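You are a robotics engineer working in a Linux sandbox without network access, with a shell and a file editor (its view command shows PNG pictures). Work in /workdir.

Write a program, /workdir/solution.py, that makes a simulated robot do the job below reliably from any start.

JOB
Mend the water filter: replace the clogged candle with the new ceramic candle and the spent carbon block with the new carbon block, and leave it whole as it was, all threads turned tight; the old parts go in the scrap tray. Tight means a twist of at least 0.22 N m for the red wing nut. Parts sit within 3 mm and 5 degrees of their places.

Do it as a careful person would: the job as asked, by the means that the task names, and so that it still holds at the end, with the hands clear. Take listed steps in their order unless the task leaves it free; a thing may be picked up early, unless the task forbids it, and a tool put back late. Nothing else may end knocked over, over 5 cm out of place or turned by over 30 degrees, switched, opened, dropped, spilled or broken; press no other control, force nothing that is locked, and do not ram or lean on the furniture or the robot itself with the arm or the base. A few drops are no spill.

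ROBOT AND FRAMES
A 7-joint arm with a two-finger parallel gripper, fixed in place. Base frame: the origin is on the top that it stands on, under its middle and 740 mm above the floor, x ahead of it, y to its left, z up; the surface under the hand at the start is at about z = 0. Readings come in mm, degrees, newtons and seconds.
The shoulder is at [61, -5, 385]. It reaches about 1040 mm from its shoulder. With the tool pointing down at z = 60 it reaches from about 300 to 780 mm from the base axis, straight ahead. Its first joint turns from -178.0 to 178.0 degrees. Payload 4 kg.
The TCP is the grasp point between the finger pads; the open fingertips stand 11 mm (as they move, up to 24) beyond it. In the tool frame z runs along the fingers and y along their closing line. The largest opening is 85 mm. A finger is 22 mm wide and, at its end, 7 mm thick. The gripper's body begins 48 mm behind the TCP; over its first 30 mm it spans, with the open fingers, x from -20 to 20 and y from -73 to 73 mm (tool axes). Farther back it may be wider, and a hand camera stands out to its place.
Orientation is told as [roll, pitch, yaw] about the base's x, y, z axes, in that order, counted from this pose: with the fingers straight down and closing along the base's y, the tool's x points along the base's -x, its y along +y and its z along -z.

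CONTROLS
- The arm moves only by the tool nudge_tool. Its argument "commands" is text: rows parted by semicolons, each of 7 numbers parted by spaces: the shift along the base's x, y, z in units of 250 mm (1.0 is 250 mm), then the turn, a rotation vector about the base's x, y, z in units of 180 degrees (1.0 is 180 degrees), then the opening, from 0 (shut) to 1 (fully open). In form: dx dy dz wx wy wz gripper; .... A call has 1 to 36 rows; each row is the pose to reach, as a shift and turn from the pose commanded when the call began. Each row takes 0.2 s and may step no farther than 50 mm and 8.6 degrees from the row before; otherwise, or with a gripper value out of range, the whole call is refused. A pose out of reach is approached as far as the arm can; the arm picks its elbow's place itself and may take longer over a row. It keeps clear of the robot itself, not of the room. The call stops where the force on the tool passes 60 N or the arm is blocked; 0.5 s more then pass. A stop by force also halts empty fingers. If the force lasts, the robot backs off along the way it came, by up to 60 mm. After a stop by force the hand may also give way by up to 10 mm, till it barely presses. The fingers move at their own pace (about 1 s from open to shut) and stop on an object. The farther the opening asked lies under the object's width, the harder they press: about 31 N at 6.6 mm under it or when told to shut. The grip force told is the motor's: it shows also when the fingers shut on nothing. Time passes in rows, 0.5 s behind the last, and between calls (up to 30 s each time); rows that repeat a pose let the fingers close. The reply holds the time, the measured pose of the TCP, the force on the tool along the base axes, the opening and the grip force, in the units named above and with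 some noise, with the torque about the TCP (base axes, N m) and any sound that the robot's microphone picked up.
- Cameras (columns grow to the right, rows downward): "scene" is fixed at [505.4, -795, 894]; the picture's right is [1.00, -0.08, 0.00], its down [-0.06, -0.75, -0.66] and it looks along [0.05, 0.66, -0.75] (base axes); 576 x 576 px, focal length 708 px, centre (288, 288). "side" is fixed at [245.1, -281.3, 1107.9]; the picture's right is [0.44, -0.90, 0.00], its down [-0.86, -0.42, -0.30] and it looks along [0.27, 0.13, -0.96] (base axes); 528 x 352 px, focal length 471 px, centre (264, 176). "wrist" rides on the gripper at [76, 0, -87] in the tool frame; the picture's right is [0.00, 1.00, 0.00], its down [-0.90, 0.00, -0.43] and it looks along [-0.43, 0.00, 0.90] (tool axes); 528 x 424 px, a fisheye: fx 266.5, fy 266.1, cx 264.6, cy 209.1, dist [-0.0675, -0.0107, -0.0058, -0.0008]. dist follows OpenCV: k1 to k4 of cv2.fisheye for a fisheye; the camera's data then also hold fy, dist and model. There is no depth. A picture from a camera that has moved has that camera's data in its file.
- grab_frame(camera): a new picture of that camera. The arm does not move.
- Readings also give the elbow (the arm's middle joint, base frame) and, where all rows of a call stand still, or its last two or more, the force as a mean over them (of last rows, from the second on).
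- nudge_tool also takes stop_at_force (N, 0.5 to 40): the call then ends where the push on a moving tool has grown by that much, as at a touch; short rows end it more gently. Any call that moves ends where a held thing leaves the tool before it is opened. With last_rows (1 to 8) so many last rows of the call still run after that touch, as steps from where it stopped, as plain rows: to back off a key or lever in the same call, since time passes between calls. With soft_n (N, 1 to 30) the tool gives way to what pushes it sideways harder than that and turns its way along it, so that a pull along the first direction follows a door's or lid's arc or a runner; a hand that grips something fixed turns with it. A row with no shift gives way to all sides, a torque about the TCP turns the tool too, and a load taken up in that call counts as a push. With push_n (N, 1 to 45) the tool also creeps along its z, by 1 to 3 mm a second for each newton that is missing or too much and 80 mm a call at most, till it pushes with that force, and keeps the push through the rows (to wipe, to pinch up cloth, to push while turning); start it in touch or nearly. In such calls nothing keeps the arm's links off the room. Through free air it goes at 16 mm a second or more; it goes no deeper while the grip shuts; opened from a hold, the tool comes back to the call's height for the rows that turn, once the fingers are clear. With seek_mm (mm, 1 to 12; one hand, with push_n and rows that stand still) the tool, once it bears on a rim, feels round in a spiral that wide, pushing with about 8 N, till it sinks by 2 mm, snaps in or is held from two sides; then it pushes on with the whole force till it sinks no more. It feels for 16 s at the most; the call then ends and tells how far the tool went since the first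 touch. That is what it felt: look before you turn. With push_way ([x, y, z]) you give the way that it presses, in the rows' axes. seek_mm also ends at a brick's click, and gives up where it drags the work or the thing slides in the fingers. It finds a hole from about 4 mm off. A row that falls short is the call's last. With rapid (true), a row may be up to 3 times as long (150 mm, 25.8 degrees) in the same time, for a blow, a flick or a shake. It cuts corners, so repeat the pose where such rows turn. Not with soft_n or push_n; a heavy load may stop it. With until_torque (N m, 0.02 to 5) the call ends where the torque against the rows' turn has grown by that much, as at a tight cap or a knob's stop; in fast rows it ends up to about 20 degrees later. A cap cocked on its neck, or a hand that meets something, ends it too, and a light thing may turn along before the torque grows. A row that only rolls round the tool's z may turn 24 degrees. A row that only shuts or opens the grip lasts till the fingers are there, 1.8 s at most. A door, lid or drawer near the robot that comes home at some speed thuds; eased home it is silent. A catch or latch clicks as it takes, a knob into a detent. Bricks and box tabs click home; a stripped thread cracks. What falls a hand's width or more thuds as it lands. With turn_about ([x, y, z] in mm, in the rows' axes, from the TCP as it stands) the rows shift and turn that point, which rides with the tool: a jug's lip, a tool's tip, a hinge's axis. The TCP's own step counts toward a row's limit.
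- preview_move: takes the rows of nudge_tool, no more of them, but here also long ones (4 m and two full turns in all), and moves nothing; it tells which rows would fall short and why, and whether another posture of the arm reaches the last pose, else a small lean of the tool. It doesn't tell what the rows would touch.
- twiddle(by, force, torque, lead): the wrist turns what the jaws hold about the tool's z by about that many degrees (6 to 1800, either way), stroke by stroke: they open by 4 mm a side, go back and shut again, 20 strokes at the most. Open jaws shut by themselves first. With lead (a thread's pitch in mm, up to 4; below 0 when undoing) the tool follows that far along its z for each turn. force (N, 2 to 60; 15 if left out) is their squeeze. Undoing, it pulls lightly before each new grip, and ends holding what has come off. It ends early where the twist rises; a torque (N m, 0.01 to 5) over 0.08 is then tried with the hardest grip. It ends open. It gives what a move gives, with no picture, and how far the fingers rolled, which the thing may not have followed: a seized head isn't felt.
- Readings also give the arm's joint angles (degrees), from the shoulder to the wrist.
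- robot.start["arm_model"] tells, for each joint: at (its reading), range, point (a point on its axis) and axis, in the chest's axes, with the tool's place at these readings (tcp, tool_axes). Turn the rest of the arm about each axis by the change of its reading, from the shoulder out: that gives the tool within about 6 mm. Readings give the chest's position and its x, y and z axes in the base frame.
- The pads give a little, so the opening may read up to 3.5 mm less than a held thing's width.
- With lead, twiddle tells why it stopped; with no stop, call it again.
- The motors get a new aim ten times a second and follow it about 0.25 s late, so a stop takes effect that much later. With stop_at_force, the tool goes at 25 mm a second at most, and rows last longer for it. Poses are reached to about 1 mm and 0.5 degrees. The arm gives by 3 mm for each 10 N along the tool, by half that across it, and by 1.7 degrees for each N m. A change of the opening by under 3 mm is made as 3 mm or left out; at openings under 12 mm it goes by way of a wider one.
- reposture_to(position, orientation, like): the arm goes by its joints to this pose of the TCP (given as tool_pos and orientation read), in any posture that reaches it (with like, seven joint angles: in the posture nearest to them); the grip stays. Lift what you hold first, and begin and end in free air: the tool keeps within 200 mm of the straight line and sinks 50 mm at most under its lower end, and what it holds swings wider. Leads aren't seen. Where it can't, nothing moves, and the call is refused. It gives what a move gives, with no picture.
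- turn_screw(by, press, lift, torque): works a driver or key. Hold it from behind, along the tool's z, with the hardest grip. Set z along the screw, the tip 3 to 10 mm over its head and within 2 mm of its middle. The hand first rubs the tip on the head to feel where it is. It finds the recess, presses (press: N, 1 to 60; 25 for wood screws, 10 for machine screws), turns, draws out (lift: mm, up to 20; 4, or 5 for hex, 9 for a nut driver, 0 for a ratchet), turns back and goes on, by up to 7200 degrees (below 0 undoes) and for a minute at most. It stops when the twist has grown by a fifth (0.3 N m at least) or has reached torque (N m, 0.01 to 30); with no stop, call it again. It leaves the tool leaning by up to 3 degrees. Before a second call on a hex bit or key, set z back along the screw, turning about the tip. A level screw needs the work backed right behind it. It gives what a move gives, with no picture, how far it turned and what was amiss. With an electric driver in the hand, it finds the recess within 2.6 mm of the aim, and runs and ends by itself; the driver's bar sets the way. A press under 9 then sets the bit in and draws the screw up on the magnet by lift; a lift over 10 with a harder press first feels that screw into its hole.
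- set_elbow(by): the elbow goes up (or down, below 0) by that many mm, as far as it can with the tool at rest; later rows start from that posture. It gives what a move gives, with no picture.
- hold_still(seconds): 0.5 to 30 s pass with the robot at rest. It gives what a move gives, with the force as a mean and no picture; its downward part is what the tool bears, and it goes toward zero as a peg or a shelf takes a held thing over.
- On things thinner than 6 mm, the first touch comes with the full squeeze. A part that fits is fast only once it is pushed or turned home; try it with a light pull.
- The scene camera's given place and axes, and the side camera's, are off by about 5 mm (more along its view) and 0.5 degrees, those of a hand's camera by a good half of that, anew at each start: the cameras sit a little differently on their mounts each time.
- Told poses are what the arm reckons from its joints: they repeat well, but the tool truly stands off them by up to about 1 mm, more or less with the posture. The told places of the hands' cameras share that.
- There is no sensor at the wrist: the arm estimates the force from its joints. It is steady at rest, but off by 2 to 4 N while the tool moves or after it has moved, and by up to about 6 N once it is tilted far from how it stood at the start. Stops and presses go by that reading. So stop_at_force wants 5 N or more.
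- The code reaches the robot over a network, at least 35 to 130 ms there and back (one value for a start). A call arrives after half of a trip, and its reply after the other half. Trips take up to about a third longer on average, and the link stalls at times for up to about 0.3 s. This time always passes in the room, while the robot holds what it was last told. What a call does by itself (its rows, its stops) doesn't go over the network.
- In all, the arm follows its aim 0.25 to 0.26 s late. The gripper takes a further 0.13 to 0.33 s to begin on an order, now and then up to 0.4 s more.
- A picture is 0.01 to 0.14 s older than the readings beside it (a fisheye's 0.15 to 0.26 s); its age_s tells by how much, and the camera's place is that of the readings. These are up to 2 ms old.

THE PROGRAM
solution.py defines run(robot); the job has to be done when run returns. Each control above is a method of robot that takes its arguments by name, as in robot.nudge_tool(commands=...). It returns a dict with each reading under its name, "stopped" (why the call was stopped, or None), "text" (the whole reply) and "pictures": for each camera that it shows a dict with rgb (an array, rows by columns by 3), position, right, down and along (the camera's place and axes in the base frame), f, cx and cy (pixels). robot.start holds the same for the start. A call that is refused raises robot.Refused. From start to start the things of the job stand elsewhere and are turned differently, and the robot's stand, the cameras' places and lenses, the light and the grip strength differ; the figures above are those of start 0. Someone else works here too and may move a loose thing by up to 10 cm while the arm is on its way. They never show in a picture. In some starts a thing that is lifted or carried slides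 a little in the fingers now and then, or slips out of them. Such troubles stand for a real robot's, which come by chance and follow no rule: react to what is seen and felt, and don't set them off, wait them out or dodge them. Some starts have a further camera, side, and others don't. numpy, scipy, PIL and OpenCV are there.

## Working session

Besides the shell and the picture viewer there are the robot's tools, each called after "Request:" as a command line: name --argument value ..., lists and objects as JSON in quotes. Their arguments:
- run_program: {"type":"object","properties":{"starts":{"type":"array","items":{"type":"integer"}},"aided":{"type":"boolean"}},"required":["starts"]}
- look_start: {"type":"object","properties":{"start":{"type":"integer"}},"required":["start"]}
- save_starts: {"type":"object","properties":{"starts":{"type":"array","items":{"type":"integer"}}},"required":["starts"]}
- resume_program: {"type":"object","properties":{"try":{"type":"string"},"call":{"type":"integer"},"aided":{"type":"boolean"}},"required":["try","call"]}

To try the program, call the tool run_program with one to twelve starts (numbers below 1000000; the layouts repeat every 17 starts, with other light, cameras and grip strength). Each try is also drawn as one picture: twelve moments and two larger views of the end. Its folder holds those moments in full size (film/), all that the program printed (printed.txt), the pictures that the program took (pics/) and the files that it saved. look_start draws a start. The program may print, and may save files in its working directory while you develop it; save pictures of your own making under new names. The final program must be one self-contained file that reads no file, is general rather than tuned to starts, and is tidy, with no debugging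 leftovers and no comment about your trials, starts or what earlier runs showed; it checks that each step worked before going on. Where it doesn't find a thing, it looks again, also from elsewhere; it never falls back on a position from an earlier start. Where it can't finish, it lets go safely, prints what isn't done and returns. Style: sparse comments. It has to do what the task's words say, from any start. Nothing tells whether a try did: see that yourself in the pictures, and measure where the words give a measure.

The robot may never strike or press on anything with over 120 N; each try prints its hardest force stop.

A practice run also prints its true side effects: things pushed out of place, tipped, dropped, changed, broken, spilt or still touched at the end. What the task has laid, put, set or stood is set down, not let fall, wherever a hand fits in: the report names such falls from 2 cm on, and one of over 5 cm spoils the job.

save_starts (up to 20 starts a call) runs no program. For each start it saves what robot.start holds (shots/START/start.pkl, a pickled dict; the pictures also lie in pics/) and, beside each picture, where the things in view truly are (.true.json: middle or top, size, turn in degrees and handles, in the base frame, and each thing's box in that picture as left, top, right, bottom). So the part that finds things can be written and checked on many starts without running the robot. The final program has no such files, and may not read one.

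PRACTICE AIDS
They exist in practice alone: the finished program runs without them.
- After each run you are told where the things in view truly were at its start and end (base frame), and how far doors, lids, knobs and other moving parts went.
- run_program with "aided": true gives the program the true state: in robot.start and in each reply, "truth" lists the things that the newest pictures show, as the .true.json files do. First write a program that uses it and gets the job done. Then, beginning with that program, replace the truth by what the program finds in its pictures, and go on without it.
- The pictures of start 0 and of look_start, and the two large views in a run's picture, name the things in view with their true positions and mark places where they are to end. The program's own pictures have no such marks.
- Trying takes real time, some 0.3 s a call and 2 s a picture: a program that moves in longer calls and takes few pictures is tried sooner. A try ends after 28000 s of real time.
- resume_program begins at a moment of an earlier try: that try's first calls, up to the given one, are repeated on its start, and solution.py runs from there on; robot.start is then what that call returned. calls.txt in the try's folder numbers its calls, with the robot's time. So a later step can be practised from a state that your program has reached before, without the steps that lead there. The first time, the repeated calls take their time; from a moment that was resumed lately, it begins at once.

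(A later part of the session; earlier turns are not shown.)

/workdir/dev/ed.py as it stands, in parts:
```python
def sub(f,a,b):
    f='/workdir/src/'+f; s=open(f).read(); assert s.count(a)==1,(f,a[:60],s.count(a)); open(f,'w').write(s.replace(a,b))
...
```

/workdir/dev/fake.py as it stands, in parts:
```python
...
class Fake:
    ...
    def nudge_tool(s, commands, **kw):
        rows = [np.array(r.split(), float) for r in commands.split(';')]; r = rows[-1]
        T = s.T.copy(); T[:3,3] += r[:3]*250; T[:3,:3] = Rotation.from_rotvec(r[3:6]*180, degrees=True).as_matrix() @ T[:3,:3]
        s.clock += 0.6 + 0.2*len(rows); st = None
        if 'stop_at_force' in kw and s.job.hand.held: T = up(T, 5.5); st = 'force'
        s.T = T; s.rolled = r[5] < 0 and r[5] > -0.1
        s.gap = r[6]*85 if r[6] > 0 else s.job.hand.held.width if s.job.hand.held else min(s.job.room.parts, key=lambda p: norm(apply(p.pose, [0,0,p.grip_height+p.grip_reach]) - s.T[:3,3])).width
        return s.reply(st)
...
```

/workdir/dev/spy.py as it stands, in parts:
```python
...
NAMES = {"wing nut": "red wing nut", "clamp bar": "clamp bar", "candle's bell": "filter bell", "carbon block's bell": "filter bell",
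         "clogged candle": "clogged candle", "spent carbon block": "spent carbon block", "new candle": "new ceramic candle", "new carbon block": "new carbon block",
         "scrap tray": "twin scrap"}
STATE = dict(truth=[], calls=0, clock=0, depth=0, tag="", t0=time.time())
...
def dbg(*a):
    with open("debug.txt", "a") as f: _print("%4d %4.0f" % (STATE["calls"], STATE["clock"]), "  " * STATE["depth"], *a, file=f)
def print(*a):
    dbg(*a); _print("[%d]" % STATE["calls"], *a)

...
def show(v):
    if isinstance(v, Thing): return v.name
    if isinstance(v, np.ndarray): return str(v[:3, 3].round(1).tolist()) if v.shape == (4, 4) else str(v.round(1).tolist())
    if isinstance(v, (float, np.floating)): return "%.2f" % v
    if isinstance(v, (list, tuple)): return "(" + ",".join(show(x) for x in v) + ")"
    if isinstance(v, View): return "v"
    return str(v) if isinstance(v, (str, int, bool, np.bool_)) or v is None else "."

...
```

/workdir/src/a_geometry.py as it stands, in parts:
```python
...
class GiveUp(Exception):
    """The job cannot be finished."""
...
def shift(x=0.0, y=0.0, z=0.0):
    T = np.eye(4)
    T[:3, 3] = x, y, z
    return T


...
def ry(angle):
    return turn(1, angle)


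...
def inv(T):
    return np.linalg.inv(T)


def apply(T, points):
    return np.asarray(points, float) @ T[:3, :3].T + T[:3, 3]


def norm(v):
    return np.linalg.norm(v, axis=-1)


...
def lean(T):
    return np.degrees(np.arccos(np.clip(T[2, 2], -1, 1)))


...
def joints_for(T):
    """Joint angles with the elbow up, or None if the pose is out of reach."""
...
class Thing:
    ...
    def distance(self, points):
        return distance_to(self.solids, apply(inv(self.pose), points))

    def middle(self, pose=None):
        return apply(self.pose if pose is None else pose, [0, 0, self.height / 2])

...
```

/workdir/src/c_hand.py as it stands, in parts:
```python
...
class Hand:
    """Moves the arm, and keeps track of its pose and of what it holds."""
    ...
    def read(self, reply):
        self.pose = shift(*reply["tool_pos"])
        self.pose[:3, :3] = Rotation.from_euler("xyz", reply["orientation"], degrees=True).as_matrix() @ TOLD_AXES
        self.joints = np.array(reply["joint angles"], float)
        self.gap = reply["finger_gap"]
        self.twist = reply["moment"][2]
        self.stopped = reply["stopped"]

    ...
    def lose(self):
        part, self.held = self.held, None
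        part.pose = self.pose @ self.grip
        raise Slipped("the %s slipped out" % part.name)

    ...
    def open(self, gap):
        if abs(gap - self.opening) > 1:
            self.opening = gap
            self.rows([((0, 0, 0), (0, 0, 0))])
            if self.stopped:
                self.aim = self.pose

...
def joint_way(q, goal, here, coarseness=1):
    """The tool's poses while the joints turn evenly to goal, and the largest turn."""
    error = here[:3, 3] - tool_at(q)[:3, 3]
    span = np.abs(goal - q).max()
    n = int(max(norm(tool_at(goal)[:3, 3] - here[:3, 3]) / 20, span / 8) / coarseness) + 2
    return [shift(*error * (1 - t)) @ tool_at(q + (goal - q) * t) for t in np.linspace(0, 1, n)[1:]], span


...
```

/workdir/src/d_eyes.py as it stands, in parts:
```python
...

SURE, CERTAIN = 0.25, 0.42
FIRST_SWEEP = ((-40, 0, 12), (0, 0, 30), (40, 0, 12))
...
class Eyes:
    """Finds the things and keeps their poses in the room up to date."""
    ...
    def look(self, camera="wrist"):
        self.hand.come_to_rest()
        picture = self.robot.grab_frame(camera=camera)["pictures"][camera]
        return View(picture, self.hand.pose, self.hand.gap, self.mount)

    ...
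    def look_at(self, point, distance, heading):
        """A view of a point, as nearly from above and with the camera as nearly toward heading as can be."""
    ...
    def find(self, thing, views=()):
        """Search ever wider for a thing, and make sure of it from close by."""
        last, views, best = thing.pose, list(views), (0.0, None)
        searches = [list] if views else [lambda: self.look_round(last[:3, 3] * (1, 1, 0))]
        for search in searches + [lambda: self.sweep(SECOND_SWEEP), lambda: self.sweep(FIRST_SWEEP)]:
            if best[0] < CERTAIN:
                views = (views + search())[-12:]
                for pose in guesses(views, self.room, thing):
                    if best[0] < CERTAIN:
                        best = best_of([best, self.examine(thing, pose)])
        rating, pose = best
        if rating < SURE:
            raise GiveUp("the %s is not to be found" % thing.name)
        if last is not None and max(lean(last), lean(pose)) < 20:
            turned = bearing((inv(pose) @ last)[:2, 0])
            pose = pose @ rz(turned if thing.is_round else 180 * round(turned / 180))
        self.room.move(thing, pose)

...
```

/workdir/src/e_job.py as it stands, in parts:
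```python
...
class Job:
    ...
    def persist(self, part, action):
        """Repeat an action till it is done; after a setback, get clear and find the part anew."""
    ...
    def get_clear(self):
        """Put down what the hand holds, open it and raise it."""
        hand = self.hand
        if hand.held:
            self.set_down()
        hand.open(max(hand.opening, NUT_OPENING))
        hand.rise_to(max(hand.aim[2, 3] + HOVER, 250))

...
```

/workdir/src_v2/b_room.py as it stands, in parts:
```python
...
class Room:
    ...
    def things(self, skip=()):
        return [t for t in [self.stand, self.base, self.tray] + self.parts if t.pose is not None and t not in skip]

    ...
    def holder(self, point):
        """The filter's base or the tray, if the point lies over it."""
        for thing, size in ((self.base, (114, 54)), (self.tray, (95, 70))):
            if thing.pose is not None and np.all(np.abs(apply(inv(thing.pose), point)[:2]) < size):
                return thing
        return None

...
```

```bash
cd /workdir; cat dev/vis.py dev/ed.py; python3 - <<'E'
import json
L=[json.loads(l) for l in open('runs/023_start60/log.jsonl')]
for t in L[42]['truth']: print({k:v for k,v in t.items() if k!='box'})
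E
grep -h -A1 "examine new candle" runs/023_start58/debug.txt runs/02[12]_start{41,58}/debug.txt 2>/dev/null | cut -c1-150; grep -h -A1 "examine" runs/023_start{2,4,5,61,63,64,66,67,69,7}*/debug.txt | grep -o "(0\.[0-9]*" | tr -d '(' | sort -n | tr '\n' ' '
```

```text
"""Helpers for offline vision work."""
import sys; sys.path.insert(0,'/workdir/dev')
from replay import *
from sheet import sheet
exec(''.join(open('/workdir/src/'+f).read() for f in ('a_geometry.py','b_room.py','c_view.py')))
RUNS=sorted(glob.glob('/workdir/runs/01[79]_start*'))
def balls_of(e):
    b=hand_balls(e['gap']); b=b[b[:,2]>-80] if e['cam']=='wrist' else b
    return np.column_stack([apply(np.array(e['pose']),b[:,:3]),b[:,3]+1.5])
def view_of(e,mount=np.eye(4)):
    return View(picture(e['file']),np.array(e['pose']),e['gap'],mount if e['cam']=='wrist' else np.eye(4))
def truth_of(e,name): return [t for t in e['truth'] if t['name']==name]
def base_truth(S):
    for e in S:
        if truth_of(e,'red wing nut') and truth_of(e,'filter base'):
            return shift(*truth_of(e,'red wing nut')[0]['centre'][:2])@rz(truth_of(e,'filter base')[0]['yaw'])
def overlay(view,items,box=None,s=3,margin=14):
    im=Image.fromarray(np.asarray(view.lens['rgb'])); pts=[]
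    for thing,pose,others in items:
        o=Outline(view,thing,pose,others)
        if len(o.points): pts.append(o.pixels(pose)[0])
    pts=np.vstack(pts) if pts else np.array([[264.,212]])
    if box is None:
        c=(pts.min(0)+pts.max(0))/2; h=(pts.max(0)-pts.min(0)).max()/2+margin; box=[int(v) for v in (c[0]-h,c[1]-h,c[0]+h,c[1]+h)]
    k=640/(box[2]-box[0]); a=np.array(im.crop(box).resize((640,int((box[3]-box[1])*k)),Image.BICUBIC))
    for u,v in (pts-box[:2]+0.5)*k-0.5: cv2.circle(a,(int(round(u)),int(round(v))),1,(0,255,255),-1)
    return Image.fromarray(a)
class Model(Thing):
    def __init__(s,*e,solids=(rod(1,0,1),)): s.edges=np.concatenate(e); s.pose=None; s.solids=s.screen=solids
def mounts():
    return pickle.load(open('/workdir/dev/mounts.pkl','rb'))
NAMES = {"wing nut": "red wing nut", "clamp bar": "clamp bar", "candle's bell": "filter bell", "carbon block's bell": "filter bell",
         "clogged candle": "clogged candle", "spent carbon block": "spent carbon block", "new candle": "new ceramic candle", "new carbon block": "new carbon block"}
def pose_from(t,part):
    c=np.array(t['centre'],float)
    if t['tilt']<30: return shift(c[0],c[1],t['foot_top_z'][0] if t['tilt']==0 else c[2]-part.height/2)@rz(t['yaw'])
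    return shift(*c)@rz(t['yaw']+90)@ry(90)@shift(z=-part.height/2)
def walk(r,base=None):
    """yields (entry, room, truth per part)"""
    S=shots(r); room=Room(); room.base.pose=base if base is not None else base_truth(S)
    for p in [room.nut,room.bar]+room.bells+room.old: p.pose=room.seat(p)
    for e in S:
        told={}
        for t in truth_of(e,'twin scrap'): room.tray.pose=shift(*t['top'][:2])@rz(t['yaw'])
        for p in room.parts:
            ts=truth_of(e,NAMES[p.name])
            if isinstance(p,Bell):
                if e['held']==p.name: p.pose=shift(*np.array(e['pose'])[:3,3]-(0,0,106))
                continue
            if ts: p.pose=pose_from(ts[0],p); told[p]=ts[0]
        ts=truth_of(e,'filter bell')
        if ts:
            best=min(itertools.permutations(room.bells,len(ts)),key=lambda bs:sum(norm(b.middle()-t['centre']) for b,t in zip(bs,ts)))
            for b,t in zip(best,ts): b.pose=pose_from(t,b); told[b]=t
        yield e,room,told
def sub(f,a,b):
    f='/workdir/src/'+f; s=open(f).read(); assert s.count(a)==1,(f,a[:60],s.count(a)); open(f,'w').write(s.replace(a,b))
def between(f,a,b,new):
    f='/workdir/src/'+f; s=open(f).read(); assert s.count(a)==1,(f,a,s.count(a)); i=s.index(a); j=s.index(b,i) if b else len(s); open(f,'w').write(s[:i]+new+s[j:])
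{'name': 'filter base', 'centre': [602.0, -131.0, 94.0], 'size': [299.0, 123.0, 187.0], 'yaw': -42.0, 'tilt': 0, 'foot_top_z': [0.0, 187.0]}
{'name': 'new ceramic candle', 'centre': [565.0, -137.0, 60.0], 'size': [42.0, 40.0, 110.0], 'yaw': 157.0, 'tilt': 104, 'foot_top_z': [23.0, 97.0]}
{'name': 'filter bell', 'centre': [381.0, -160.0, 68.0], 'size': [60.0, 58.0, 135.0], 'yaw': -60.0, 'tilt': 0, 'foot_top_z': [0.0, 135.0]}
{'name': 'new carbon block', 'centre': [269.0, 73.0, 54.0], 'size': [42.0, 40.0, 107.0], 'yaw': -68.0, 'tilt': 0, 'foot_top_z': [0.0, 107.0]}
{'name': 'filter bell', 'centre': [581.0, -300.0, 68.0], 'size': [60.0, 58.0, 135.0], 'yaw': -64.0, 'tilt': 0, 'foot_top_z': [0.0, 135.0]}
{'name': 'clamp bar', 'centre': [521.0, -381.0, 6.0], 'size': [152.0, 26.0, 12.0], 'yaw': -60.0, 'tilt': 0, 'foot_top_z': [0.0, 12.0]}
{'name': 'red wing nut', 'centre': [460.0, -259.0, 9.0], 'size': [41.0, 17.0, 18.0], 'yaw': -60.0, 'tilt': 0, 'foot_top_z': [0.0, 18.0]}
{'name': 'clogged candle', 'centre': [725.0, -342.0, 59.0], 'size': [42.0, 40.0, 110.0], 'yaw': -60.0, 'tilt': 0, 'foot_top_z': [4.0, 114.0]}
{'name': 'spent carbon block', 'centre': [634.0, -168.0, 84.0], 'size': [42.0, 40.0, 107.0], 'yaw': -42.0, 'tilt': 0, 'foot_top_z': [30.0, 137.0]}
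{'name': 'twin scrap', 'top': [757.0, -375.0, 4.0], 'size': [194.0, 144.0], 'yaw': -45.0}
{'name': 'leaflet', 'centre': [559.0, 317.0, 133.0], 'size': [420.0, 193.0, 265.0], 'yaw': -41.0, 'tilt': 0, 'foot_top_z': [0.0, 265.0]}
{'name': 'scrap tray', 'centre': [757.0, -375.0, 18.0], 'size': [200.0, 150.0, 35.0], 'yaw': -45.0, 'tilt': 0, 'foot_top_z': [0.0, 35.0]}
  35   74    examine new candle [134.4, -107.6, 20.0]
  43   91    -> (0.64,[135.4, -107.2, 20.0]) None 
--
  33   71    examine new candle
  40   83    -> (0.60,[134.2, -106.2, 20.0]) [133.3, -104.7, 20.0] err [-2.2, 1.4, 0.0] tilt 90/90
0.45 0.49 0.52 0.55 0.59 0.60 0.60 0.61 0.62 0.63 0.63 0.63 0.63 0.63 0.63 0.64 0.64 0.65 0.65 0.65 0.65 0.66 0.66 0.66 0.66 0.67 0.68 0.68 0.68 0.69 0.69 0.70 0.71 0.71 0.72 0.74 0.87 
```

```bash
cd /workdir; cp -r src src_v3; cat > dev/fault.py <<'E'


# ================= development only: let go of carried parts in mid-move =================
FAULT = dict(rng=None, armed=False, done=set(), lost=set(), p=0.75, extra=True)

def drop_height(room, part, pose):
    balls = part.balls(); pts = apply(pose, balls[:, :3])
    for dz in range(0, 300, 5):
        p = pts - (0, 0, dz)
        if (p[:, 2] - balls[:, 3]).min() < 0 or min((t.distance(p) - 0.8 * balls[:, 3]).min() for t in room.things([part, room.stand])) < 0:
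            return dz
    return 300

_swing = Hand.swing
def swing(self, target):
    if not (self.held and FAULT["armed"]):
        return _swing(self, target)
    part, rng = self.held, FAULT["rng"]
    way = joint_way(self.joints, joints_for(target), self.pose, 1)[0][:35] + [target]
    heights = np.array([drop_height(self.room, part, T @ self.grip) for T in way])
    near = np.array([self.room.base.distance((T @ self.grip)[None, :3, 3] * (1, 1, 0))[0] < 25 or self.room.holder((T @ self.grip)[:3, 3]) is not None for T in way])
    weight = (heights < 62) * (1 + 3 * near) * 1.0
    steps = [(T[:3, 3] - self.aim[:3, 3], Rotation.from_matrix(T[:3, :3] @ self.aim[:3, :3].T).as_rotvec(degrees=True)) for T in way]
    turn = [np.degrees(Rotation.from_matrix(B[:3, :3] @ A[:3, :3].T).magnitude()) for A, B in zip([self.aim] + way, way)]
    if not weight.any() or max(turn) > 8.5 or len(way) > 35:
        return _swing(self, target)
    k = rng.choice(len(way), p=weight / weight.sum())
    FAULT["armed"] = False
    wide = min(part.width + 9, 85)
    text = "; ".join(" ".join("%.5f" % v for v in (*np.divide(d, 250), *np.divide(w, 180), (wide if i >= k else 0) / 85)) for i, (d, w) in enumerate(steps + steps[-1:] * (36 - len(steps) if len(steps) > 33 else 3)))
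    try:
        self.read(self.robot.nudge_tool(commands=text))
    except self.robot.Refused:
        return _swing(self, target)
    self.opening, self.aim = wide, (self.pose if self.stopped else target)
    dbg("INJECT", part.name, "row %d/%d height %d at" % (k, len(way), heights[k]), show(way[k] @ self.grip))
    FAULT["fresh"] = part
    self.lose()
Hand.swing = swing

def true_entry(part):
    ts = [t for t in STATE["truth"] if t["name"] == NAMES[part.name]]
    twin = STATE["job"].room.twins.get(part)
    if isinstance(part, Bell): ts = [t for t in ts if norm(twin.middle() - t["centre"]) > 20]
    return ts[0] if ts else None

_find = Eyes.find
def find(self, thing, views=()):
    if FAULT.pop("fresh", None) is not thing:
        return _find(self, thing, views)
    STATE["tag"] = "drop " + thing.name
    self.look("scene"); t = true_entry(thing)
    if t is None:
        self.look(); t = true_entry(thing)
    dbg("LANDED", thing.name, t and (t["centre"], t["tilt"], t["foot_top_z"]), "base", t and apply(inv(self.room.base.pose), t["centre"]).round().tolist())
    try:
        _find(self, thing, views)
    finally:
        t2 = true_entry(thing) or t
        ok = t2 is not None and norm(thing.middle() - t2["centre"]) < 4 and abs(lean(thing.pose) - t2["tilt"]) < 8
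        dbg("RESULT", thing.name, "ok" if ok else "WRONG", show(thing.middle()), "%.0f" % lean(thing.pose), t2 and (t2["centre"], t2["tilt"]))
        if FAULT["extra"] and t2 is not None and (not ok or t2["tilt"] > 3):
            STATE["tag"] = "odd " + thing.name
            with contextlib.suppress(Setback):
                for heading in (-120, 0, 120):
                    self.look_at(np.array(t2["centre"]), 190, heading)
    if not ok:
        if t2 is not None: thing.pose = shift(*t2["centre"]) @ ry(t2["tilt"]) @ shift(z=-thing.height / 2)
        raise GiveUp("wrong find")
Eyes.find = find

_put = Job.put
def put(self, part, goal, place):
    key = (part.name, place)
    if key not in FAULT["done"]:
        FAULT["done"].add(key); FAULT["armed"] = FAULT["rng"].random() < FAULT["p"]
    try:
        return _put(self, part, goal, place)
    finally:
        FAULT["armed"] = False
Job.put = put

def _run(robot):
    FAULT["rng"] = np.random.default_rng(int(np.asarray(robot.start["pictures"]["wrist"]["rgb"], int).sum()))
    job = Job(robot)
    for name, part, action in job.steps():
        room = job.room
        blocked = dict(zip(room.new, room.old)).get(part) in FAULT["lost"] and name.startswith("fit")
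        if part in FAULT["lost"] or blocked or (FAULT["lost"] and name.split()[0] in ("tighten", "check")) or (name == "put back the wing nut" and room.bar in FAULT["lost"]):
            continue
        try:
            job.persist(part, action)
        except GiveUp as trouble:
            print("Stopped: %s at %s." % (trouble, name))
            if part is None: return
            FAULT["lost"].add(part)
            with contextlib.suppress(Setback):
                job.get_clear()
    print("Lost:", [p.name for p in FAULT["lost"]])
E
cat > build.sh <<'E'
cd /workdir; cat src/a_geometry.py src/b_room.py src/c_view.py src/c_hand.py src/d_plan.py src/d_eyes.py src/e_job.py > solution.py
[ -n "$1" ] && cat dev/spy.py >> solution.py
[ "$1" = fault ] && cat dev/fault.py >> solution.py
python3 -c "exec(open('solution.py').read())"
E
sed -i 's/_print("\[%d\]" % STATE\["calls"\], \*a)/"Setback" in str(a[0]) or _print("[%d]" % STATE["calls"], *a)/' dev/spy.py; grep -n "_print(" dev/spy.py; sh build.sh fault
```

```text
40:    with open("debug.txt", "a") as f: _print("%4d %4.0f" % (STATE["calls"], STATE["clock"]), "  " * STATE["depth"], *a, file=f)
42:    dbg(*a); "Setback" in str(a[0]) or _print("[%d]" % STATE["calls"], *a)
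109:        _print("sim %.0f s, real %.0f s" % (STATE["clock"], time.time() - STATE["t0"]))
```

Request:
run_program --starts '[102,104,105,106,107,110,111,113,116,119,121,122]' --aided true

```text
start 102: the program ran to its end; ended at 1265 s after 618 calls; force stops 0; side effects: twin old was dropped, not set down; picture: runs/024_start102/film.png
truly, at the start (base frame, mm): filter base middle [614.0, -102.0, 94.0], turned -56.0 degrees; new ceramic candle middle [274.0, -116.0, 55.0], turned 129.0 degrees; filter bell middle [572.0, -51.0, 98.0], turned -56.0 degrees; new carbon block middle [454.0, 81.0, 54.0], turned 12.0 degrees; filter bell middle [636.0, -145.0, 98.0], turned -56.0 degrees; clamp bar middle [604.0, -98.0, 163.0], turned -56.0 degrees; red wing nut middle [604.0, -98.0, 178.0], turned -56.0 degrees; clogged candle middle [572.0, -51.0, 85.0], turned -56.0 degrees; spent carbon block middle [636.0, -145.0, 84.0], turned -56.0 degrees; twin scrap top [757.0, -375.0, 4.0], turned -45.0 degrees
truly, at the end (base frame, mm): filter base middle [614.0, -102.0, 94.0], turned -56.0 degrees; new ceramic candle middle [572.0, -51.0, 85.0], turned 17.0 degrees; filter bell middle [361.0, -433.0, 30.0], turned 95.0 degrees; new carbon block middle [454.0, 81.0, 54.0], turned 12.0 degrees; filter bell middle [509.0, -371.0, 68.0], turned -90.0 degrees; clamp bar middle [531.0, -134.0, 13.0], turned -57.0 degrees; red wing nut middle [480.0, -240.0, 9.0], turned -45.0 degrees; clogged candle middle [715.0, -332.0, 59.0], turned -120.0 degrees; spent carbon block middle [900.0, -302.0, 20.0], turned 7.0 degrees; twin scrap top [756.0, -379.0, 4.0], turned -45.0 degrees; scrap tray middle [756.0, -379.0, 18.0], turned -45.0 degrees
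[233] Stopped: wrong find at take off the clamp bar.
[354] Stopped: the candle's bell is not to be found at take off the candle's bell.
[392] Stopped: wrong find at take off the carbon block's bell.
[617] Stopped: the spent carbon block cannot be reached at scrap the spent carbon block.
[618] Lost: ["carbon block's bell", "candle's bell", 'spent carbon block', 'clamp bar']
sim 1265 s, real 1275 s

start 104: the program ran to its end; ended at 2127 s after 1040 calls; force stops 0; side effects: twin old was dropped, not set down; twin bell was dropped, not set down; twin old was dropped, not set down; twin bell was dropped, not set down; picture: runs/024_start104/film.png
truly, at the start (base frame, mm): filter base middle [452.0, -273.0, 94.0], turned -27.0 degrees; new ceramic candle middle [294.0, -97.0, 55.0], turned 134.0 degrees; filter bell middle [391.0, -248.0, 98.0], turned -27.0 degrees; new carbon block middle [630.0, -166.0, 54.0], turned 167.0 degrees; filter bell middle [493.0, -301.0, 98.0], turned -27.0 degrees; clamp bar middle [442.0, -274.0, 163.0], turned -27.0 degrees; red wing nut middle [442.0, -274.0, 178.0], turned -27.0 degrees; clogged candle middle [391.0, -248.0, 85.0], turned -27.0 degrees; spent carbon block middle [493.0, -301.0, 84.0], turned -27.0 degrees; twin scrap top [721.0, -410.0, 4.0], turned -45.0 degrees; leaflet middle [434.0, 199.0, 133.0], turned -33.0 degrees
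truly, at the end (base frame, mm): filter base middle [481.0, -236.0, 94.0], turned -3.0 degrees; new ceramic candle middle [293.0, -91.0, 55.0], turned 133.0 degrees; filter bell middle [447.0, -19.0, 30.0], turned -5.0 degrees; new carbon block middle [633.0, -152.0, 54.0], turned 162.0 degrees; filter bell middle [562.0, -413.0, 30.0], turned 156.0 degrees; clamp bar middle [472.0, -242.0, 47.0], turned -3.0 degrees; red wing nut middle [460.0, -480.0, 9.0], turned -49.0 degrees; clogged candle middle [287.0, -136.0, 20.0], turned -74.0 degrees; spent carbon block middle [728.0, -373.0, 41.0], turned -43.0 degrees; twin scrap top [726.0, -413.0, 4.0], turned -45.0 degrees; leaflet middle [434.0, 199.0, 133.0], turned -33.0 degrees
[398] Stopped: the clogged candle cannot be reached at scrap the clogged candle.
[666] Stopped: it went wrong too often at fit the new carbon block.
[781] Stopped: wrong find at put back the candle's bell.
[926] Stopped: wrong find at put back the carbon block's bell.
[1038] Stopped: the clamp bar is not to be found at put back the clamp bar.
[1040] Lost: ['clamp bar', 'new carbon block', 'clogged candle', "carbon block's bell", "candle's bell"]
sim 2127 s, real 1992 s

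start 105: the program ran to its end; ended at 1578 s after 843 calls; force stops 0; side effects: none; picture: runs/024_start105/film.png
truly, at the start (base frame, mm): filter base middle [621.0, -186.0, 94.0], turned -36.0 degrees; new ceramic candle middle [442.0, -192.0, 55.0], turned 84.0 degrees; filter bell middle [564.0, -153.0, 98.0], turned -36.0 degrees; new carbon block middle [432.0, 121.0, 54.0], turned -74.0 degrees; filter bell middle [657.0, -220.0, 98.0], turned -36.0 degrees; clamp bar middle [610.0, -187.0, 163.0], turned -36.0 degrees; red wing nut middle [610.0, -187.0, 178.0], turned -36.0 degrees; clogged candle middle [564.0, -153.0, 85.0], turned -36.0 degrees; spent carbon block middle [657.0, -220.0, 84.0], turned -36.0 degrees; twin scrap top [792.0, -410.0, 4.0], turned -45.0 degrees
truly, at the end (base frame, mm): filter base middle [621.0, -186.0, 94.0], turned -36.0 degrees; new ceramic candle middle [442.0, -192.0, 55.0], turned 84.0 degrees; filter bell middle [564.0, -153.0, 98.0], turned -36.0 degrees; new carbon block middle [432.0, 121.0, 54.0], turned -74.0 degrees; filter bell middle [657.0, -220.0, 98.0], turned -36.0 degrees; clamp bar middle [611.0, -187.0, 163.0], turned -36.0 degrees; red wing nut middle [459.0, -301.0, 8.0], turned 0.0 degrees; clogged candle middle [564.0, -153.0, 85.0], turned -36.0 degrees; spent carbon block middle [657.0, -220.0, 84.0], turned -36.0 degrees; twin scrap top [792.0, -410.0, 4.0], turned -45.0 degrees; scrap tray middle [792.0, -410.0, 18.0], turned -45.0 degrees
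[190] Stopped: the wing nut is not to be found at take off the wing nut.
[540] Stopped: it went wrong too often at take off the clamp bar.
[651] Stopped: the candle's bell is not to be found at take off the candle's bell.
[754] Stopped: the carbon block's bell is not to be found at take off the carbon block's bell.
[841] Stopped: the clogged candle is not to be found at scrap the clogged candle.
[842] Stopped: the spent carbon block cannot be reached at scrap the spent carbon block.
[843] Lost: ['spent carbon block', 'clamp bar', 'clogged candle', 'wing nut', "carbon block's bell", "candle's bell"]
sim 1578 s, real 1572 s

start 106: the program ran to its end; ended at 4301 s after 2293 calls; force stops 0; side effects: twin old was dropped, not set down; picture: runs/024_start106/film.png
truly, at the start (base frame, mm): filter base middle [494.0, -206.0, 94.0], turned -67.0 degrees; new ceramic candle middle [596.0, 40.0, 55.0], turned 23.0 degrees; filter bell middle [463.0, -148.0, 98.0], turned -67.0 degrees; new carbon block middle [379.0, -27.0, 54.0], turned 76.0 degrees; filter bell middle [508.0, -253.0, 98.0], turned -67.0 degrees; clamp bar middle [485.0, -200.0, 163.0], turned -67.0 degrees; red wing nut middle [485.0, -200.0, 178.0], turned -67.0 degrees; clogged candle middle [463.0, -148.0, 85.0], turned -67.0 degrees; spent carbon block middle [508.0, -253.0, 84.0], turned -67.0 degrees; twin scrap top [757.0, -375.0, 4.0], turned -45.0 degrees
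truly, at the end (base frame, mm): filter base middle [494.0, -206.0, 94.0], turned -67.0 degrees; new ceramic candle middle [462.0, -147.0, 85.0], turned 16.0 degrees; filter bell middle [328.0, -334.0, 30.0], turned -8.0 degrees; new carbon block middle [379.0, -27.0, 54.0], turned 76.0 degrees; filter bell middle [616.0, -456.0, 30.0], turned -114.0 degrees; clamp bar middle [485.0, -200.0, 140.0], turned 112.0 degrees; red wing nut middle [526.0, -213.0, 38.0], turned 161.0 degrees; clogged candle middle [732.0, -341.0, 59.0], turned -78.0 degrees; spent carbon block middle [692.0, -354.0, 42.0], turned -180.0 degrees; twin scrap top [758.0, -375.0, 4.0], turned -45.0 degrees; scrap tray middle [758.0, -375.0, 18.0], turned -45.0 degrees
[172] Stopped: the wing nut is not to be found at take off the wing nut.
[453] Stopped: wrong find at scrap the spent carbon block.
[585] Stopped: the candle's bell is not to be found at put back the candle's bell.
[701] Stopped: wrong find at put back the carbon block's bell.
[2291] Stopped: it went wrong too often at put back the clamp bar.
[2293] Lost: ['spent carbon block', 'clamp bar', "carbon block's bell", 'wing nut', "candle's bell"]
sim 4301 s, real 3607 s

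start 107: the program ran to its end; ended at 1219 s after 589 calls; force stops 0; side effects: twin bell on the floor; picture: runs/024_start107/film.png
truly, at the start (base frame, mm): filter base middle [608.0, -118.0, 94.0], turned -21.0 degrees; new ceramic candle middle [534.0, 108.0, 55.0], turned 123.0 degrees; filter bell middle [544.0, -100.0, 98.0], turned -21.0 degrees; new carbon block middle [382.0, -127.0, 54.0], turned 156.0 degrees; filter bell middle [650.0, -142.0, 98.0], turned -21.0 degrees; clamp bar middle [597.0, -121.0, 163.0], turned -21.0 degrees; red wing nut middle [597.0, -121.0, 178.0], turned -21.0 degrees; clogged candle middle [544.0, -100.0, 85.0], turned -21.0 degrees; spent carbon block middle [650.0, -142.0, 84.0], turned -21.0 degrees; twin scrap top [757.0, -375.0, 4.0], turned -45.0 degrees
truly, at the end (base frame, mm): filter base middle [608.0, -118.0, 94.0], turned -21.0 degrees; new ceramic candle middle [544.0, -100.0, 85.0], turned 53.0 degrees; filter bell middle [-401.0, -738.0, -710.0], turned -52.0 degrees; new carbon block middle [650.0, -142.0, 84.0], turned -147.0 degrees; filter bell middle [596.0, -331.0, 35.0], turned -16.0 degrees; clamp bar middle [551.0, -246.0, 6.0], turned -10.0 degrees; red wing nut middle [619.0, -434.0, 7.0], turned 24.0 degrees; clogged candle middle [725.0, -343.0, 59.0], turned -39.0 degrees; spent carbon block middle [799.0, -416.0, 58.0], turned 60.0 degrees; twin scrap top [757.0, -375.0, 4.0], turned -45.0 degrees; leaflet middle [673.0, 217.0, 133.0], turned -35.0 degrees
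[195] Stopped: wrong find at take off the wing nut.
[235] Stopped: wrong find at take off the clamp bar.
[303] Stopped: wrong find at take off the carbon block's bell.
[588] Stopped: the candle's bell is not to be found at put back the candle's bell.
[589] Lost: ['wing nut', "candle's bell", "carbon block's bell", 'clamp bar']
sim 1219 s, real 1235 s

start 110: the program ran to its end; ended at 1288 s after 646 calls; force stops 0; side effects: none; picture: runs/024_start110/film.png
truly, at the start (base frame, mm): filter base middle [430.0, -263.0, 94.0], turned -59.0 degrees; new ceramic candle middle [349.0, -36.0, 55.0], turned 96.0 degrees; filter bell middle [390.0, -210.0, 98.0], turned -59.0 degrees; new carbon block middle [284.0, 46.0, 54.0], turned -4.0 degrees; filter bell middle [449.0, -307.0, 98.0], turned -59.0 degrees; clamp bar middle [420.0, -259.0, 163.0], turned -59.0 degrees; red wing nut middle [420.0, -259.0, 178.0], turned -59.0 degrees; clogged candle middle [390.0, -210.0, 85.0], turned -59.0 degrees; spent carbon block middle [449.0, -307.0, 84.0], turned -59.0 degrees; twin scrap top [686.0, -445.0, 4.0], turned -45.0 degrees
truly, at the end (base frame, mm): filter base middle [430.0, -263.0, 94.0], turned -59.0 degrees; new ceramic candle middle [390.0, -210.0, 85.0], turned -157.0 degrees; filter bell middle [328.0, -282.0, 48.0], turned -28.0 degrees; new carbon block middle [449.0, -308.0, 84.0], turned -34.0 degrees; filter bell middle [531.0, -434.0, 29.0], turned 156.0 degrees; clamp bar middle [420.0, -259.0, 145.0], turned -59.0 degrees; red wing nut middle [490.0, -231.0, 7.0], turned -110.0 degrees; clogged candle middle [654.0, -412.0, 59.0], turned -58.0 degrees; spent carbon block middle [723.0, -478.0, 58.0], turned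 -112.0 degrees; twin scrap top [690.0, -447.0, 4.0], turned -44.0 degrees; scrap tray middle [690.0, -447.0, 18.0], turned -44.0 degrees
[189] Stopped: wrong find at take off the wing nut.
[338] Stopped: the candle's bell is not to be found at take off the candle's bell.
[385] Stopped: wrong find at take off the carbon block's bell.
[646] Lost: ['wing nut', "candle's bell", "carbon block's bell"]
sim 1288 s, real 1289 s

start 111: the program ran to its end; ended at 1107 s after 580 calls; force stops 0; side effects: twin old was dropped, not set down; picture: runs/024_start111/film.png
truly, at the start (base frame, mm): filter base middle [602.0, -131.0, 94.0], turned -42.0 degrees; new ceramic candle middle [464.0, 34.0, 55.0], turned -78.0 degrees; filter bell middle [550.0, -91.0, 98.0], turned -42.0 degrees; new carbon block middle [269.0, 73.0, 54.0], turned -68.0 degrees; filter bell middle [634.0, -168.0, 98.0], turned -42.0 degrees; clamp bar middle [592.0, -130.0, 163.0], turned -42.0 degrees; red wing nut middle [592.0, -130.0, 178.0], turned -42.0 degrees; clogged candle middle [550.0, -91.0, 85.0], turned -42.0 degrees; spent carbon block middle [634.0, -168.0, 84.0], turned -42.0 degrees; twin scrap top [757.0, -375.0, 4.0], turned -45.0 degrees; leaflet middle [559.0, 317.0, 133.0], turned -41.0 degrees
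truly, at the end (base frame, mm): filter base middle [602.0, -131.0, 94.0], turned -42.0 degrees; new ceramic candle middle [549.0, -91.0, 85.0], turned -91.0 degrees; filter bell middle [166.0, 17.0, 30.0], turned -32.0 degrees; new carbon block middle [269.0, 73.0, 54.0], turned -68.0 degrees; filter bell middle [634.0, -169.0, 98.0], turned -42.0 degrees; clamp bar middle [592.0, -130.0, 159.0], turned -43.0 degrees; red wing nut middle [592.0, -130.0, 185.0], turned -42.0 degrees; clogged candle middle [726.0, -342.0, 59.0], turned -61.0 degrees; spent carbon block middle [685.0, -378.0, 40.0], turned 42.0 degrees; twin scrap top [756.0, -375.0, 4.0], turned -45.0 degrees; scrap tray middle [756.0, -375.0, 18.0], turned -45.0 degrees
[288] Stopped: the candle's bell is not to be found at take off the candle's bell.
[499] Stopped: the spent carbon block is not to be found at scrap the spent carbon block.
[580] Lost: ['spent carbon block', "candle's bell"]
sim 1107 s, real 1134 s

start 113: the program ran to its end; ended at 2172 s after 1335 calls; force stops 0; side effects: none; picture: runs/024_start113/film.png
truly, at the start (base frame, mm): filter base middle [495.0, -221.0, 94.0], turned -59.0 degrees; new ceramic candle middle [413.0, 46.0, 55.0], turned 103.0 degrees; filter bell middle [456.0, -167.0, 98.0], turned -59.0 degrees; new carbon block middle [509.0, 41.0, 54.0], turned 30.0 degrees; filter bell middle [514.0, -265.0, 98.0], turned -59.0 degrees; clamp bar middle [485.0, -216.0, 163.0], turned -59.0 degrees; red wing nut middle [485.0, -216.0, 178.0], turned -59.0 degrees; clogged candle middle [456.0, -167.0, 85.0], turned -59.0 degrees; spent carbon block middle [514.0, -265.0, 84.0], turned -59.0 degrees; twin scrap top [721.0, -410.0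, 4.0], turned -45.0 degrees
truly, at the end (base frame, mm): filter base middle [495.0, -220.0, 94.0], turned -59.0 degrees; new ceramic candle middle [456.0, -167.0, 85.0], turned 74.0 degrees; filter bell middle [371.0, 164.0, 30.0], turned -123.0 degrees; new carbon block middle [509.0, 41.0, 54.0], turned 30.0 degrees; filter bell middle [401.0, -400.0, 68.0], turned 179.0 degrees; clamp bar middle [485.0, -217.0, 145.0], turned -60.0 degrees; red wing nut middle [288.0, -218.0, 7.0], turned -111.0 degrees; clogged candle middle [680.0, -366.0, 59.0], turned -60.0 degrees; spent carbon block middle [514.0, -265.0, 84.0], turned -59.0 degrees; twin scrap top [721.0, -410.0, 4.0], turned -45.0 degrees; scrap tray middle [721.0, -410.0, 18.0], turned -45.0 degrees
[183] Stopped: the wing nut is not to be found at take off the wing nut.
[344] Stopped: the candle's bell is not to be found at take off the candle's bell.
[1011] Stopped: it went wrong too often at scrap the spent carbon block.
[1282] Stopped: it went wrong too often at put back the carbon block's bell.
[1335] Lost: ['wing nut', "candle's bell", 'spent carbon block', "carbon block's bell"]
sim 2172 s, real 2250 s

start 116: the program ran to its end; ended at 1261 s after 625 calls; force stops 0; side effects: twin bell on the floor; twin old was dropped, not set down; picture: runs/024_start116/film.png
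truly, at the start (base frame, mm): filter base middle [434.0, -183.0, 94.0], turned -50.0 degrees; new ceramic candle middle [446.0, 30.0, 55.0], turned -74.0 degrees; filter bell middle [387.0, -137.0, 98.0], turned -50.0 degrees; new carbon block middle [258.0, -66.0, 54.0], turned 41.0 degrees; filter bell middle [460.0, -224.0, 98.0], turned -50.0 degrees; clamp bar middle [424.0, -181.0, 163.0], turned -50.0 degrees; red wing nut middle [424.0, -181.0, 178.0], turned -50.0 degrees; clogged candle middle [387.0, -137.0, 85.0], turned -50.0 degrees; spent carbon block middle [460.0, -224.0, 84.0], turned -50.0 degrees; twin scrap top [686.0, -375.0, 4.0], turned -45.0 degrees; leaflet middle [467.0, 309.0, 133.0], turned -37.0 degrees
truly, at the end (base frame, mm): filter base middle [434.0, -183.0, 94.0], turned -50.0 degrees; new ceramic candle middle [387.0, -137.0, 85.0], turned -96.0 degrees; new carbon block middle [258.0, -66.0, 54.0], turned 41.0 degrees; filter bell middle [460.0, -225.0, 98.0], turned 79.0 degrees; clamp bar middle [423.0, -181.0, 159.0], turned 130.0 degrees; red wing nut middle [424.0, -181.0, 185.0], turned -49.0 degrees; clogged candle middle [654.0, -342.0, 59.0], turned -60.0 degrees; spent carbon block middle [453.0, -343.0, 20.0], turned 139.0 degrees; twin scrap top [686.0, -375.0, 4.0], turned -45.0 degrees; scrap tray middle [686.0, -375.0, 18.0], turned -45.0 degrees
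[422] Stopped: the spent carbon block cannot be reached at scrap the spent carbon block.
[535] Stopped: the candle's bell is not to be found at put back the candle's bell.
[625] Lost: ["candle's bell", 'spent carbon block']
sim 1261 s, real 1269 s

start 119: the program ran to its end; ended at 1205 s after 604 calls; force stops 0; side effects: none; picture: runs/024_start119/film.png
truly, at the start (base frame, mm): filter base middle [614.0, -102.0, 94.0], turned -56.0 degrees; new ceramic candle middle [274.0, -116.0, 55.0], turned 129.0 degrees; filter bell middle [572.0, -51.0, 98.0], turned -56.0 degrees; new carbon block middle [454.0, 81.0, 54.0], turned 12.0 degrees; filter bell middle [636.0, -145.0, 98.0], turned -56.0 degrees; clamp bar middle [604.0, -98.0, 163.0], turned -56.0 degrees; red wing nut middle [604.0, -98.0, 178.0], turned -56.0 degrees; clogged candle middle [572.0, -51.0, 85.0], turned -56.0 degrees; spent carbon block middle [636.0, -145.0, 84.0], turned -56.0 degrees; twin scrap top [757.0, -375.0, 4.0], turned -45.0 degrees
truly, at the end (base frame, mm): filter base middle [614.0, -102.0, 94.0], turned -56.0 degrees; new ceramic candle middle [572.0, -51.0, 85.0], turned -177.0 degrees; filter bell middle [529.0, -127.0, 53.0], turned -55.0 degrees; new carbon block middle [454.0, 81.0, 54.0], turned 12.0 degrees; filter bell middle [580.0, -220.0, 29.0], turned 32.0 degrees; clamp bar middle [494.0, -199.0, 6.0], turned -50.0 degrees; red wing nut middle [431.0, -202.0, 7.0], turned -82.0 degrees; clogged candle middle [726.0, -342.0, 59.0], turned -15.0 degrees; spent carbon block middle [636.0, -145.0, 84.0], turned -55.0 degrees; twin scrap top [757.0, -375.0, 4.0], turned -45.0 degrees; leaflet middle [535.0, 298.0, 133.0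], turned -48.0 degrees
[191] Stopped: the wing nut is not to be found at take off the wing nut.
[293] Stopped: wrong find at take off the clamp bar.
[420] Stopped: the candle's bell is not to be found at take off the candle's bell.
[545] Stopped: wrong find at take off the carbon block's bell.
[603] Stopped: the spent carbon block cannot be reached at scrap the spent carbon block.
[604] Lost: ["carbon block's bell", 'clamp bar', 'spent carbon block', 'wing nut', "candle's bell"]
sim 1205 s, real 1193 s

start 121: the program ran to its end; ended at 1225 s after 739 calls; force stops 0; side effects: twin bell on the floor; picture: runs/024_start121/film.png
truly, at the start (base frame, mm): filter base middle [452.0, -273.0, 94.0], turned -27.0 degrees; new ceramic candle middle [294.0, -97.0, 55.0], turned 134.0 degrees; filter bell middle [391.0, -248.0, 98.0], turned -27.0 degrees; new carbon block middle [630.0, -166.0, 54.0], turned 167.0 degrees; filter bell middle [493.0, -301.0, 98.0], turned -27.0 degrees; clamp bar middle [442.0, -274.0, 163.0], turned -27.0 degrees; red wing nut middle [442.0, -274.0, 178.0], turned -27.0 degrees; clogged candle middle [391.0, -248.0, 85.0], turned -27.0 degrees; spent carbon block middle [493.0, -301.0, 84.0], turned -27.0 degrees; twin scrap top [721.0, -410.0, 4.0], turned -45.0 degrees
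truly, at the end (base frame, mm): filter base middle [452.0, -273.0, 94.0], turned -27.0 degrees; new ceramic candle middle [391.0, -249.0, 85.0], turned -102.0 degrees; filter bell middle [-856.0, -1061.0, -710.0], turned 24.0 degrees; new carbon block middle [630.0, -166.0, 54.0], turned 167.0 degrees; filter bell middle [561.0, -414.0, 30.0], turned 163.0 degrees; clamp bar middle [480.0, -120.0, 6.0], turned -15.0 degrees; red wing nut middle [461.0, -480.0, 9.0], turned -43.0 degrees; clogged candle middle [691.0, -379.0, 59.0], turned -35.0 degrees; spent carbon block middle [724.0, -749.0, 21.0], turned -56.0 degrees; twin scrap top [722.0, -411.0, 4.0], turned -45.0 degrees; leaflet middle [434.0, 199.0, 133.0], turned -33.0 degrees
[265] Stopped: the candle's bell is not to be found at take off the candle's bell.
[433] Stopped: the spent carbon block cannot be reached at scrap the spent carbon block.
[473] Stopped: the carbon block's bell cannot be reached at put back the carbon block's bell.
[736] Stopped: it went wrong too often at put back the clamp bar.
[738] Lost: ["carbon block's bell", "candle's bell", 'spent carbon block', 'clamp bar']
sim 1225 s, real 1286 s

start 122: the program ran to its end; ended at 1347 s after 673 calls; force stops 0; side effects: twin old was dropped, not set down; picture: runs/024_start122/film.png
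truly, at the start (base frame, mm): filter base middle [621.0, -186.0, 94.0], turned -36.0 degrees; new ceramic candle middle [442.0, -192.0, 55.0], turned 84.0 degrees; filter bell middle [564.0, -153.0, 98.0], turned -36.0 degrees; new carbon block middle [432.0, 121.0, 54.0], turned -74.0 degrees; filter bell middle [657.0, -220.0, 98.0], turned -36.0 degrees; clamp bar middle [610.0, -187.0, 163.0], turned -36.0 degrees; red wing nut middle [610.0, -187.0, 178.0], turned -36.0 degrees; clogged candle middle [564.0, -153.0, 85.0], turned -36.0 degrees; spent carbon block middle [657.0, -220.0, 84.0], turned -36.0 degrees; twin scrap top [792.0, -410.0, 4.0], turned -45.0 degrees; leaflet middle [589.0, 225.0, 133.0], turned -35.0 degrees
truly, at the end (base frame, mm): filter base middle [621.0, -186.0, 94.0], turned -36.0 degrees; new ceramic candle middle [564.0, -154.0, 85.0], turned 109.0 degrees; filter bell middle [434.0, -395.0, 30.0], turned 131.0 degrees; new carbon block middle [432.0, 121.0, 54.0], turned -74.0 degrees; filter bell middle [571.0, -275.0, 53.0], turned -62.0 degrees; clamp bar middle [531.0, -292.0, 6.0], turned -17.0 degrees; red wing nut middle [651.0, -346.0, 9.0], turned 39.0 degrees; clogged candle middle [816.0, -450.0, 24.0], turned -83.0 degrees; spent carbon block middle [822.0, -111.0, 20.0], turned 14.0 degrees; twin scrap top [795.0, -406.0, 4.0], turned -46.0 degrees; scrap tray middle [795.0, -406.0, 18.0], turned -46.0 degrees; leaflet middle [589.0, 225.0, 133.0], turned -35.0 degrees
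[161] Stopped: the clamp bar cannot be reached at take off the clamp bar.
[289] Stopped: the candle's bell is not to be found at take off the candle's bell.
[417] Stopped: the carbon block's bell is not to be found at take off the carbon block's bell.
[672] Stopped: the spent carbon block cannot be reached at scrap the spent carbon block.
[673] Lost: ["carbon block's bell", 'clamp bar', 'spent carbon block', "candle's bell"]
sim 1347 s, real 1298 s
```

```bash
cd /workdir; python3 - <<'E'
import glob,re
for r in sorted(glob.glob('runs/024_*')):
    L=open(r+'/debug.txt').read().split('\n')
    inj=None
    for l in L:
        m=re.search(r'INJECT (.*) row (\S+) height (\d+) at \[(.*)\]',l)
        if m: inj=m
        m=re.search(r'LANDED .*?\(\[(.*?)\], (\d+), \[(.*?)\]\) base \[(.*?)\]',l)
        if m: land=m
        elif 'LANDED' in l: land=None
        m=re.search(r'RESULT .* (ok|WRONG)',l)
        if m and inj: print(r[-3:],l.split()[0],inj[1][:14].ljust(14),inj[2].ljust(6),'h',inj[3],'z',inj[4].split(',')[2][:4],'->',land and ('tilt %s base %s'%(land[2],land[4].replace('.0',''))),m[1])
E
```

```text
102 224 clamp bar      1/6    h 45 z  201 -> tilt 90 base -11, -80, 13 WRONG
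102 344 candle's bell  0/6    h 55 z  190 -> tilt 90 base 135, -385, 30 WRONG
102 383 carbon block's 14/17  h 55 z  63. -> tilt 90 base 141, -389, 30 WRONG
102 429 clogged candle 2/9    h 50 z  230 -> tilt 90 base -104, 157, 20 ok
102 516 new candle     0/19   h 60 z  64. -> tilt 90 base -77, -249, 20 ok
102 608 spent carbon b 5/10   h 50 z  156 -> tilt 90 base 335, 131, 20 ok
104 185 candle's bell  0/5    h 55 z  190 -> tilt 90 base -165, 233, 30 ok
104 389 clogged candle 1/19   h 40 z  224 -> tilt 90 base -201, 52, 20 ok
104 432 spent carbon b 4/7    h 35 z  159 -> tilt 90 base 173, 166, 21 ok
104 768 candle's bell  0/11   h 60 z  64. -> tilt 90 base -113, 229, 30 WRONG
104 916 carbon block's 7/25   h 40 z  224 -> tilt 90 base 171, -68, 30 WRONG
105 178 wing nut       0/11   h 45 z  206 -> tilt 95 base -56, -181, 8 WRONG
106 163 wing nut       0/11   h 40 z  207 -> tilt 92 base 28, 33, 38 WRONG
106 231 clamp bar      2/23   h 40 z  194 -> tilt 0 base -125, 154, 6 ok
106 444 spent carbon b 4/17   h 50 z  185 -> tilt 113 base 223, 130, 42 WRONG
106 575 candle's bell  0/10   h 60 z  67. -> tilt 90 base 61, -197, 30 WRONG
106 690 carbon block's 0/8    h 60 z  67. -> tilt 90 base 61, -197, 30 WRONG
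107 185 wing nut       0/11   h 40 z  206 -> tilt 124 base 135, -283, 7 WRONG
107 226 clamp bar      1/16   h 45 z  200 -> tilt 180 base 3, -133, 6 WRONG
107 293 carbon block's 1/18   h 40 z  172 -> tilt 96 base 76, -196, 35 WRONG
107 332 clogged candle 17/19  h 55 z  59. -> tilt 0 base 200, -160, 59 ok
107 448 new carbon blo 0/13   h 60 z  65. -> tilt 0 base -180, -84, 54 ok
107 588 candle's bell  0/10   h 60 z  67. -> tilt 90 base -703, -940, -710 WRONG
110 180 wing nut       0/12   h 45 z  207 -> tilt 121 base 12, 74, 7 WRONG
110 325 candle's bell  0/6    h 55 z  190 -> tilt 112 base -27, -90, 48 WRONG
110 372 carbon block's 1/13   h 40 z  171 -> tilt 112 base -27, -90, 48 WRONG
110 417 clogged candle 10/11  h 55 z  59. -> tilt 0 base 252, 122, 59 ok
110 475 spent carbon b 1/16   h 60 z  188 -> tilt 91 base 163, -48, 21 ok
111 132 wing nut       0/11   h 40 z  206 -> tilt 0 base 108, -120, 9 ok
111 160 clamp bar      1/8    h 45 z  200 -> tilt 0 base -23, -150, 6 ok
111 279 candle's bell  0/17   h 40 z  179 -> tilt 90 base -411, -181, 30 WRONG
111 488 spent carbon b 12/15  h 60 z  155 -> tilt 72 base 238, -118, 40 WRONG
113 174 wing nut       0/11   h 45 z  209 -> tilt 124 base -98, -171, 7 WRONG
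113 214 clamp bar      2/14   h 40 z  193 -> tilt 0 base -16, 196, 6 ok
113 332 candle's bell  2/9    h 40 z  227 -> tilt 90 base -385, 95, 30 WRONG
116 129 wing nut       12/14  h 55 z  55. -> tilt 0 base -2, 183, 9 ok
116 159 clamp bar      3/16   h 60 z  193 -> tilt 0 base 63, 129, 6 ok
116 217 carbon block's 12/14  h 50 z  55. -> tilt 90 base 150, -136, 30 ok
116 413 spent carbon b 2/17   h 55 z  190 -> tilt 90 base 143, -82, 20 ok
116 535 candle's bell  3/6    h 55 z  190 -> tilt 90 base -264, -859, -710 WRONG
119 182 wing nut       0/11   h 45 z  208 -> tilt 124 base -10, -201, 7 WRONG
119 284 clamp bar      0/9    h 40 z  225 -> tilt 0 base 21, -25, 163 WRONG
119 409 candle's bell  3/12   h 60 z  228 -> tilt 68 base -18, -77, 53 WRONG
119 535 carbon block's 1/8    h 60 z  190 -> tilt 68 base -17, -78, 53 WRONG
119 603 new candle     14/15  h 35 z  75. -> tilt 0 base -56, 0, 85 ok
121 265 candle's bell  0/5    h 55 z  190 -> tilt 90 base -550, -984, -710 WRONG
121 327 clogged candle 20/22  h 55 z  59. -> tilt 0 base 269, 21, 59 ok
121 389 spent carbon b 9/15   h 60 z  153 -> tilt 90 base 191, -247, 20 ok
121 464 carbon block's 0/9    h 60 z  68. -> tilt 90 base -794, -1293, -710 ok
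122 130 wing nut       0/10   h 40 z  204 -> tilt 0 base 126, -106, 9 ok
122 161 clamp bar      0/15   h 30 z  211 -> tilt 0 base 6, -24, 163 ok
122 280 candle's bell  9/11   h 50 z  55. -> tilt 90 base -21, -272, 30 WRONG
122 405 carbon block's 0/17   h 60 z  227 -> tilt 90 base -21, -272, 30 WRONG
122 564 clogged candle 21/22  h 55 z  59. -> tilt 90 base 321, -93, 24 ok
122 663 spent carbon b 1/10   h 0 z  104 -> tilt 90 base 127, 185, 20 ok
```

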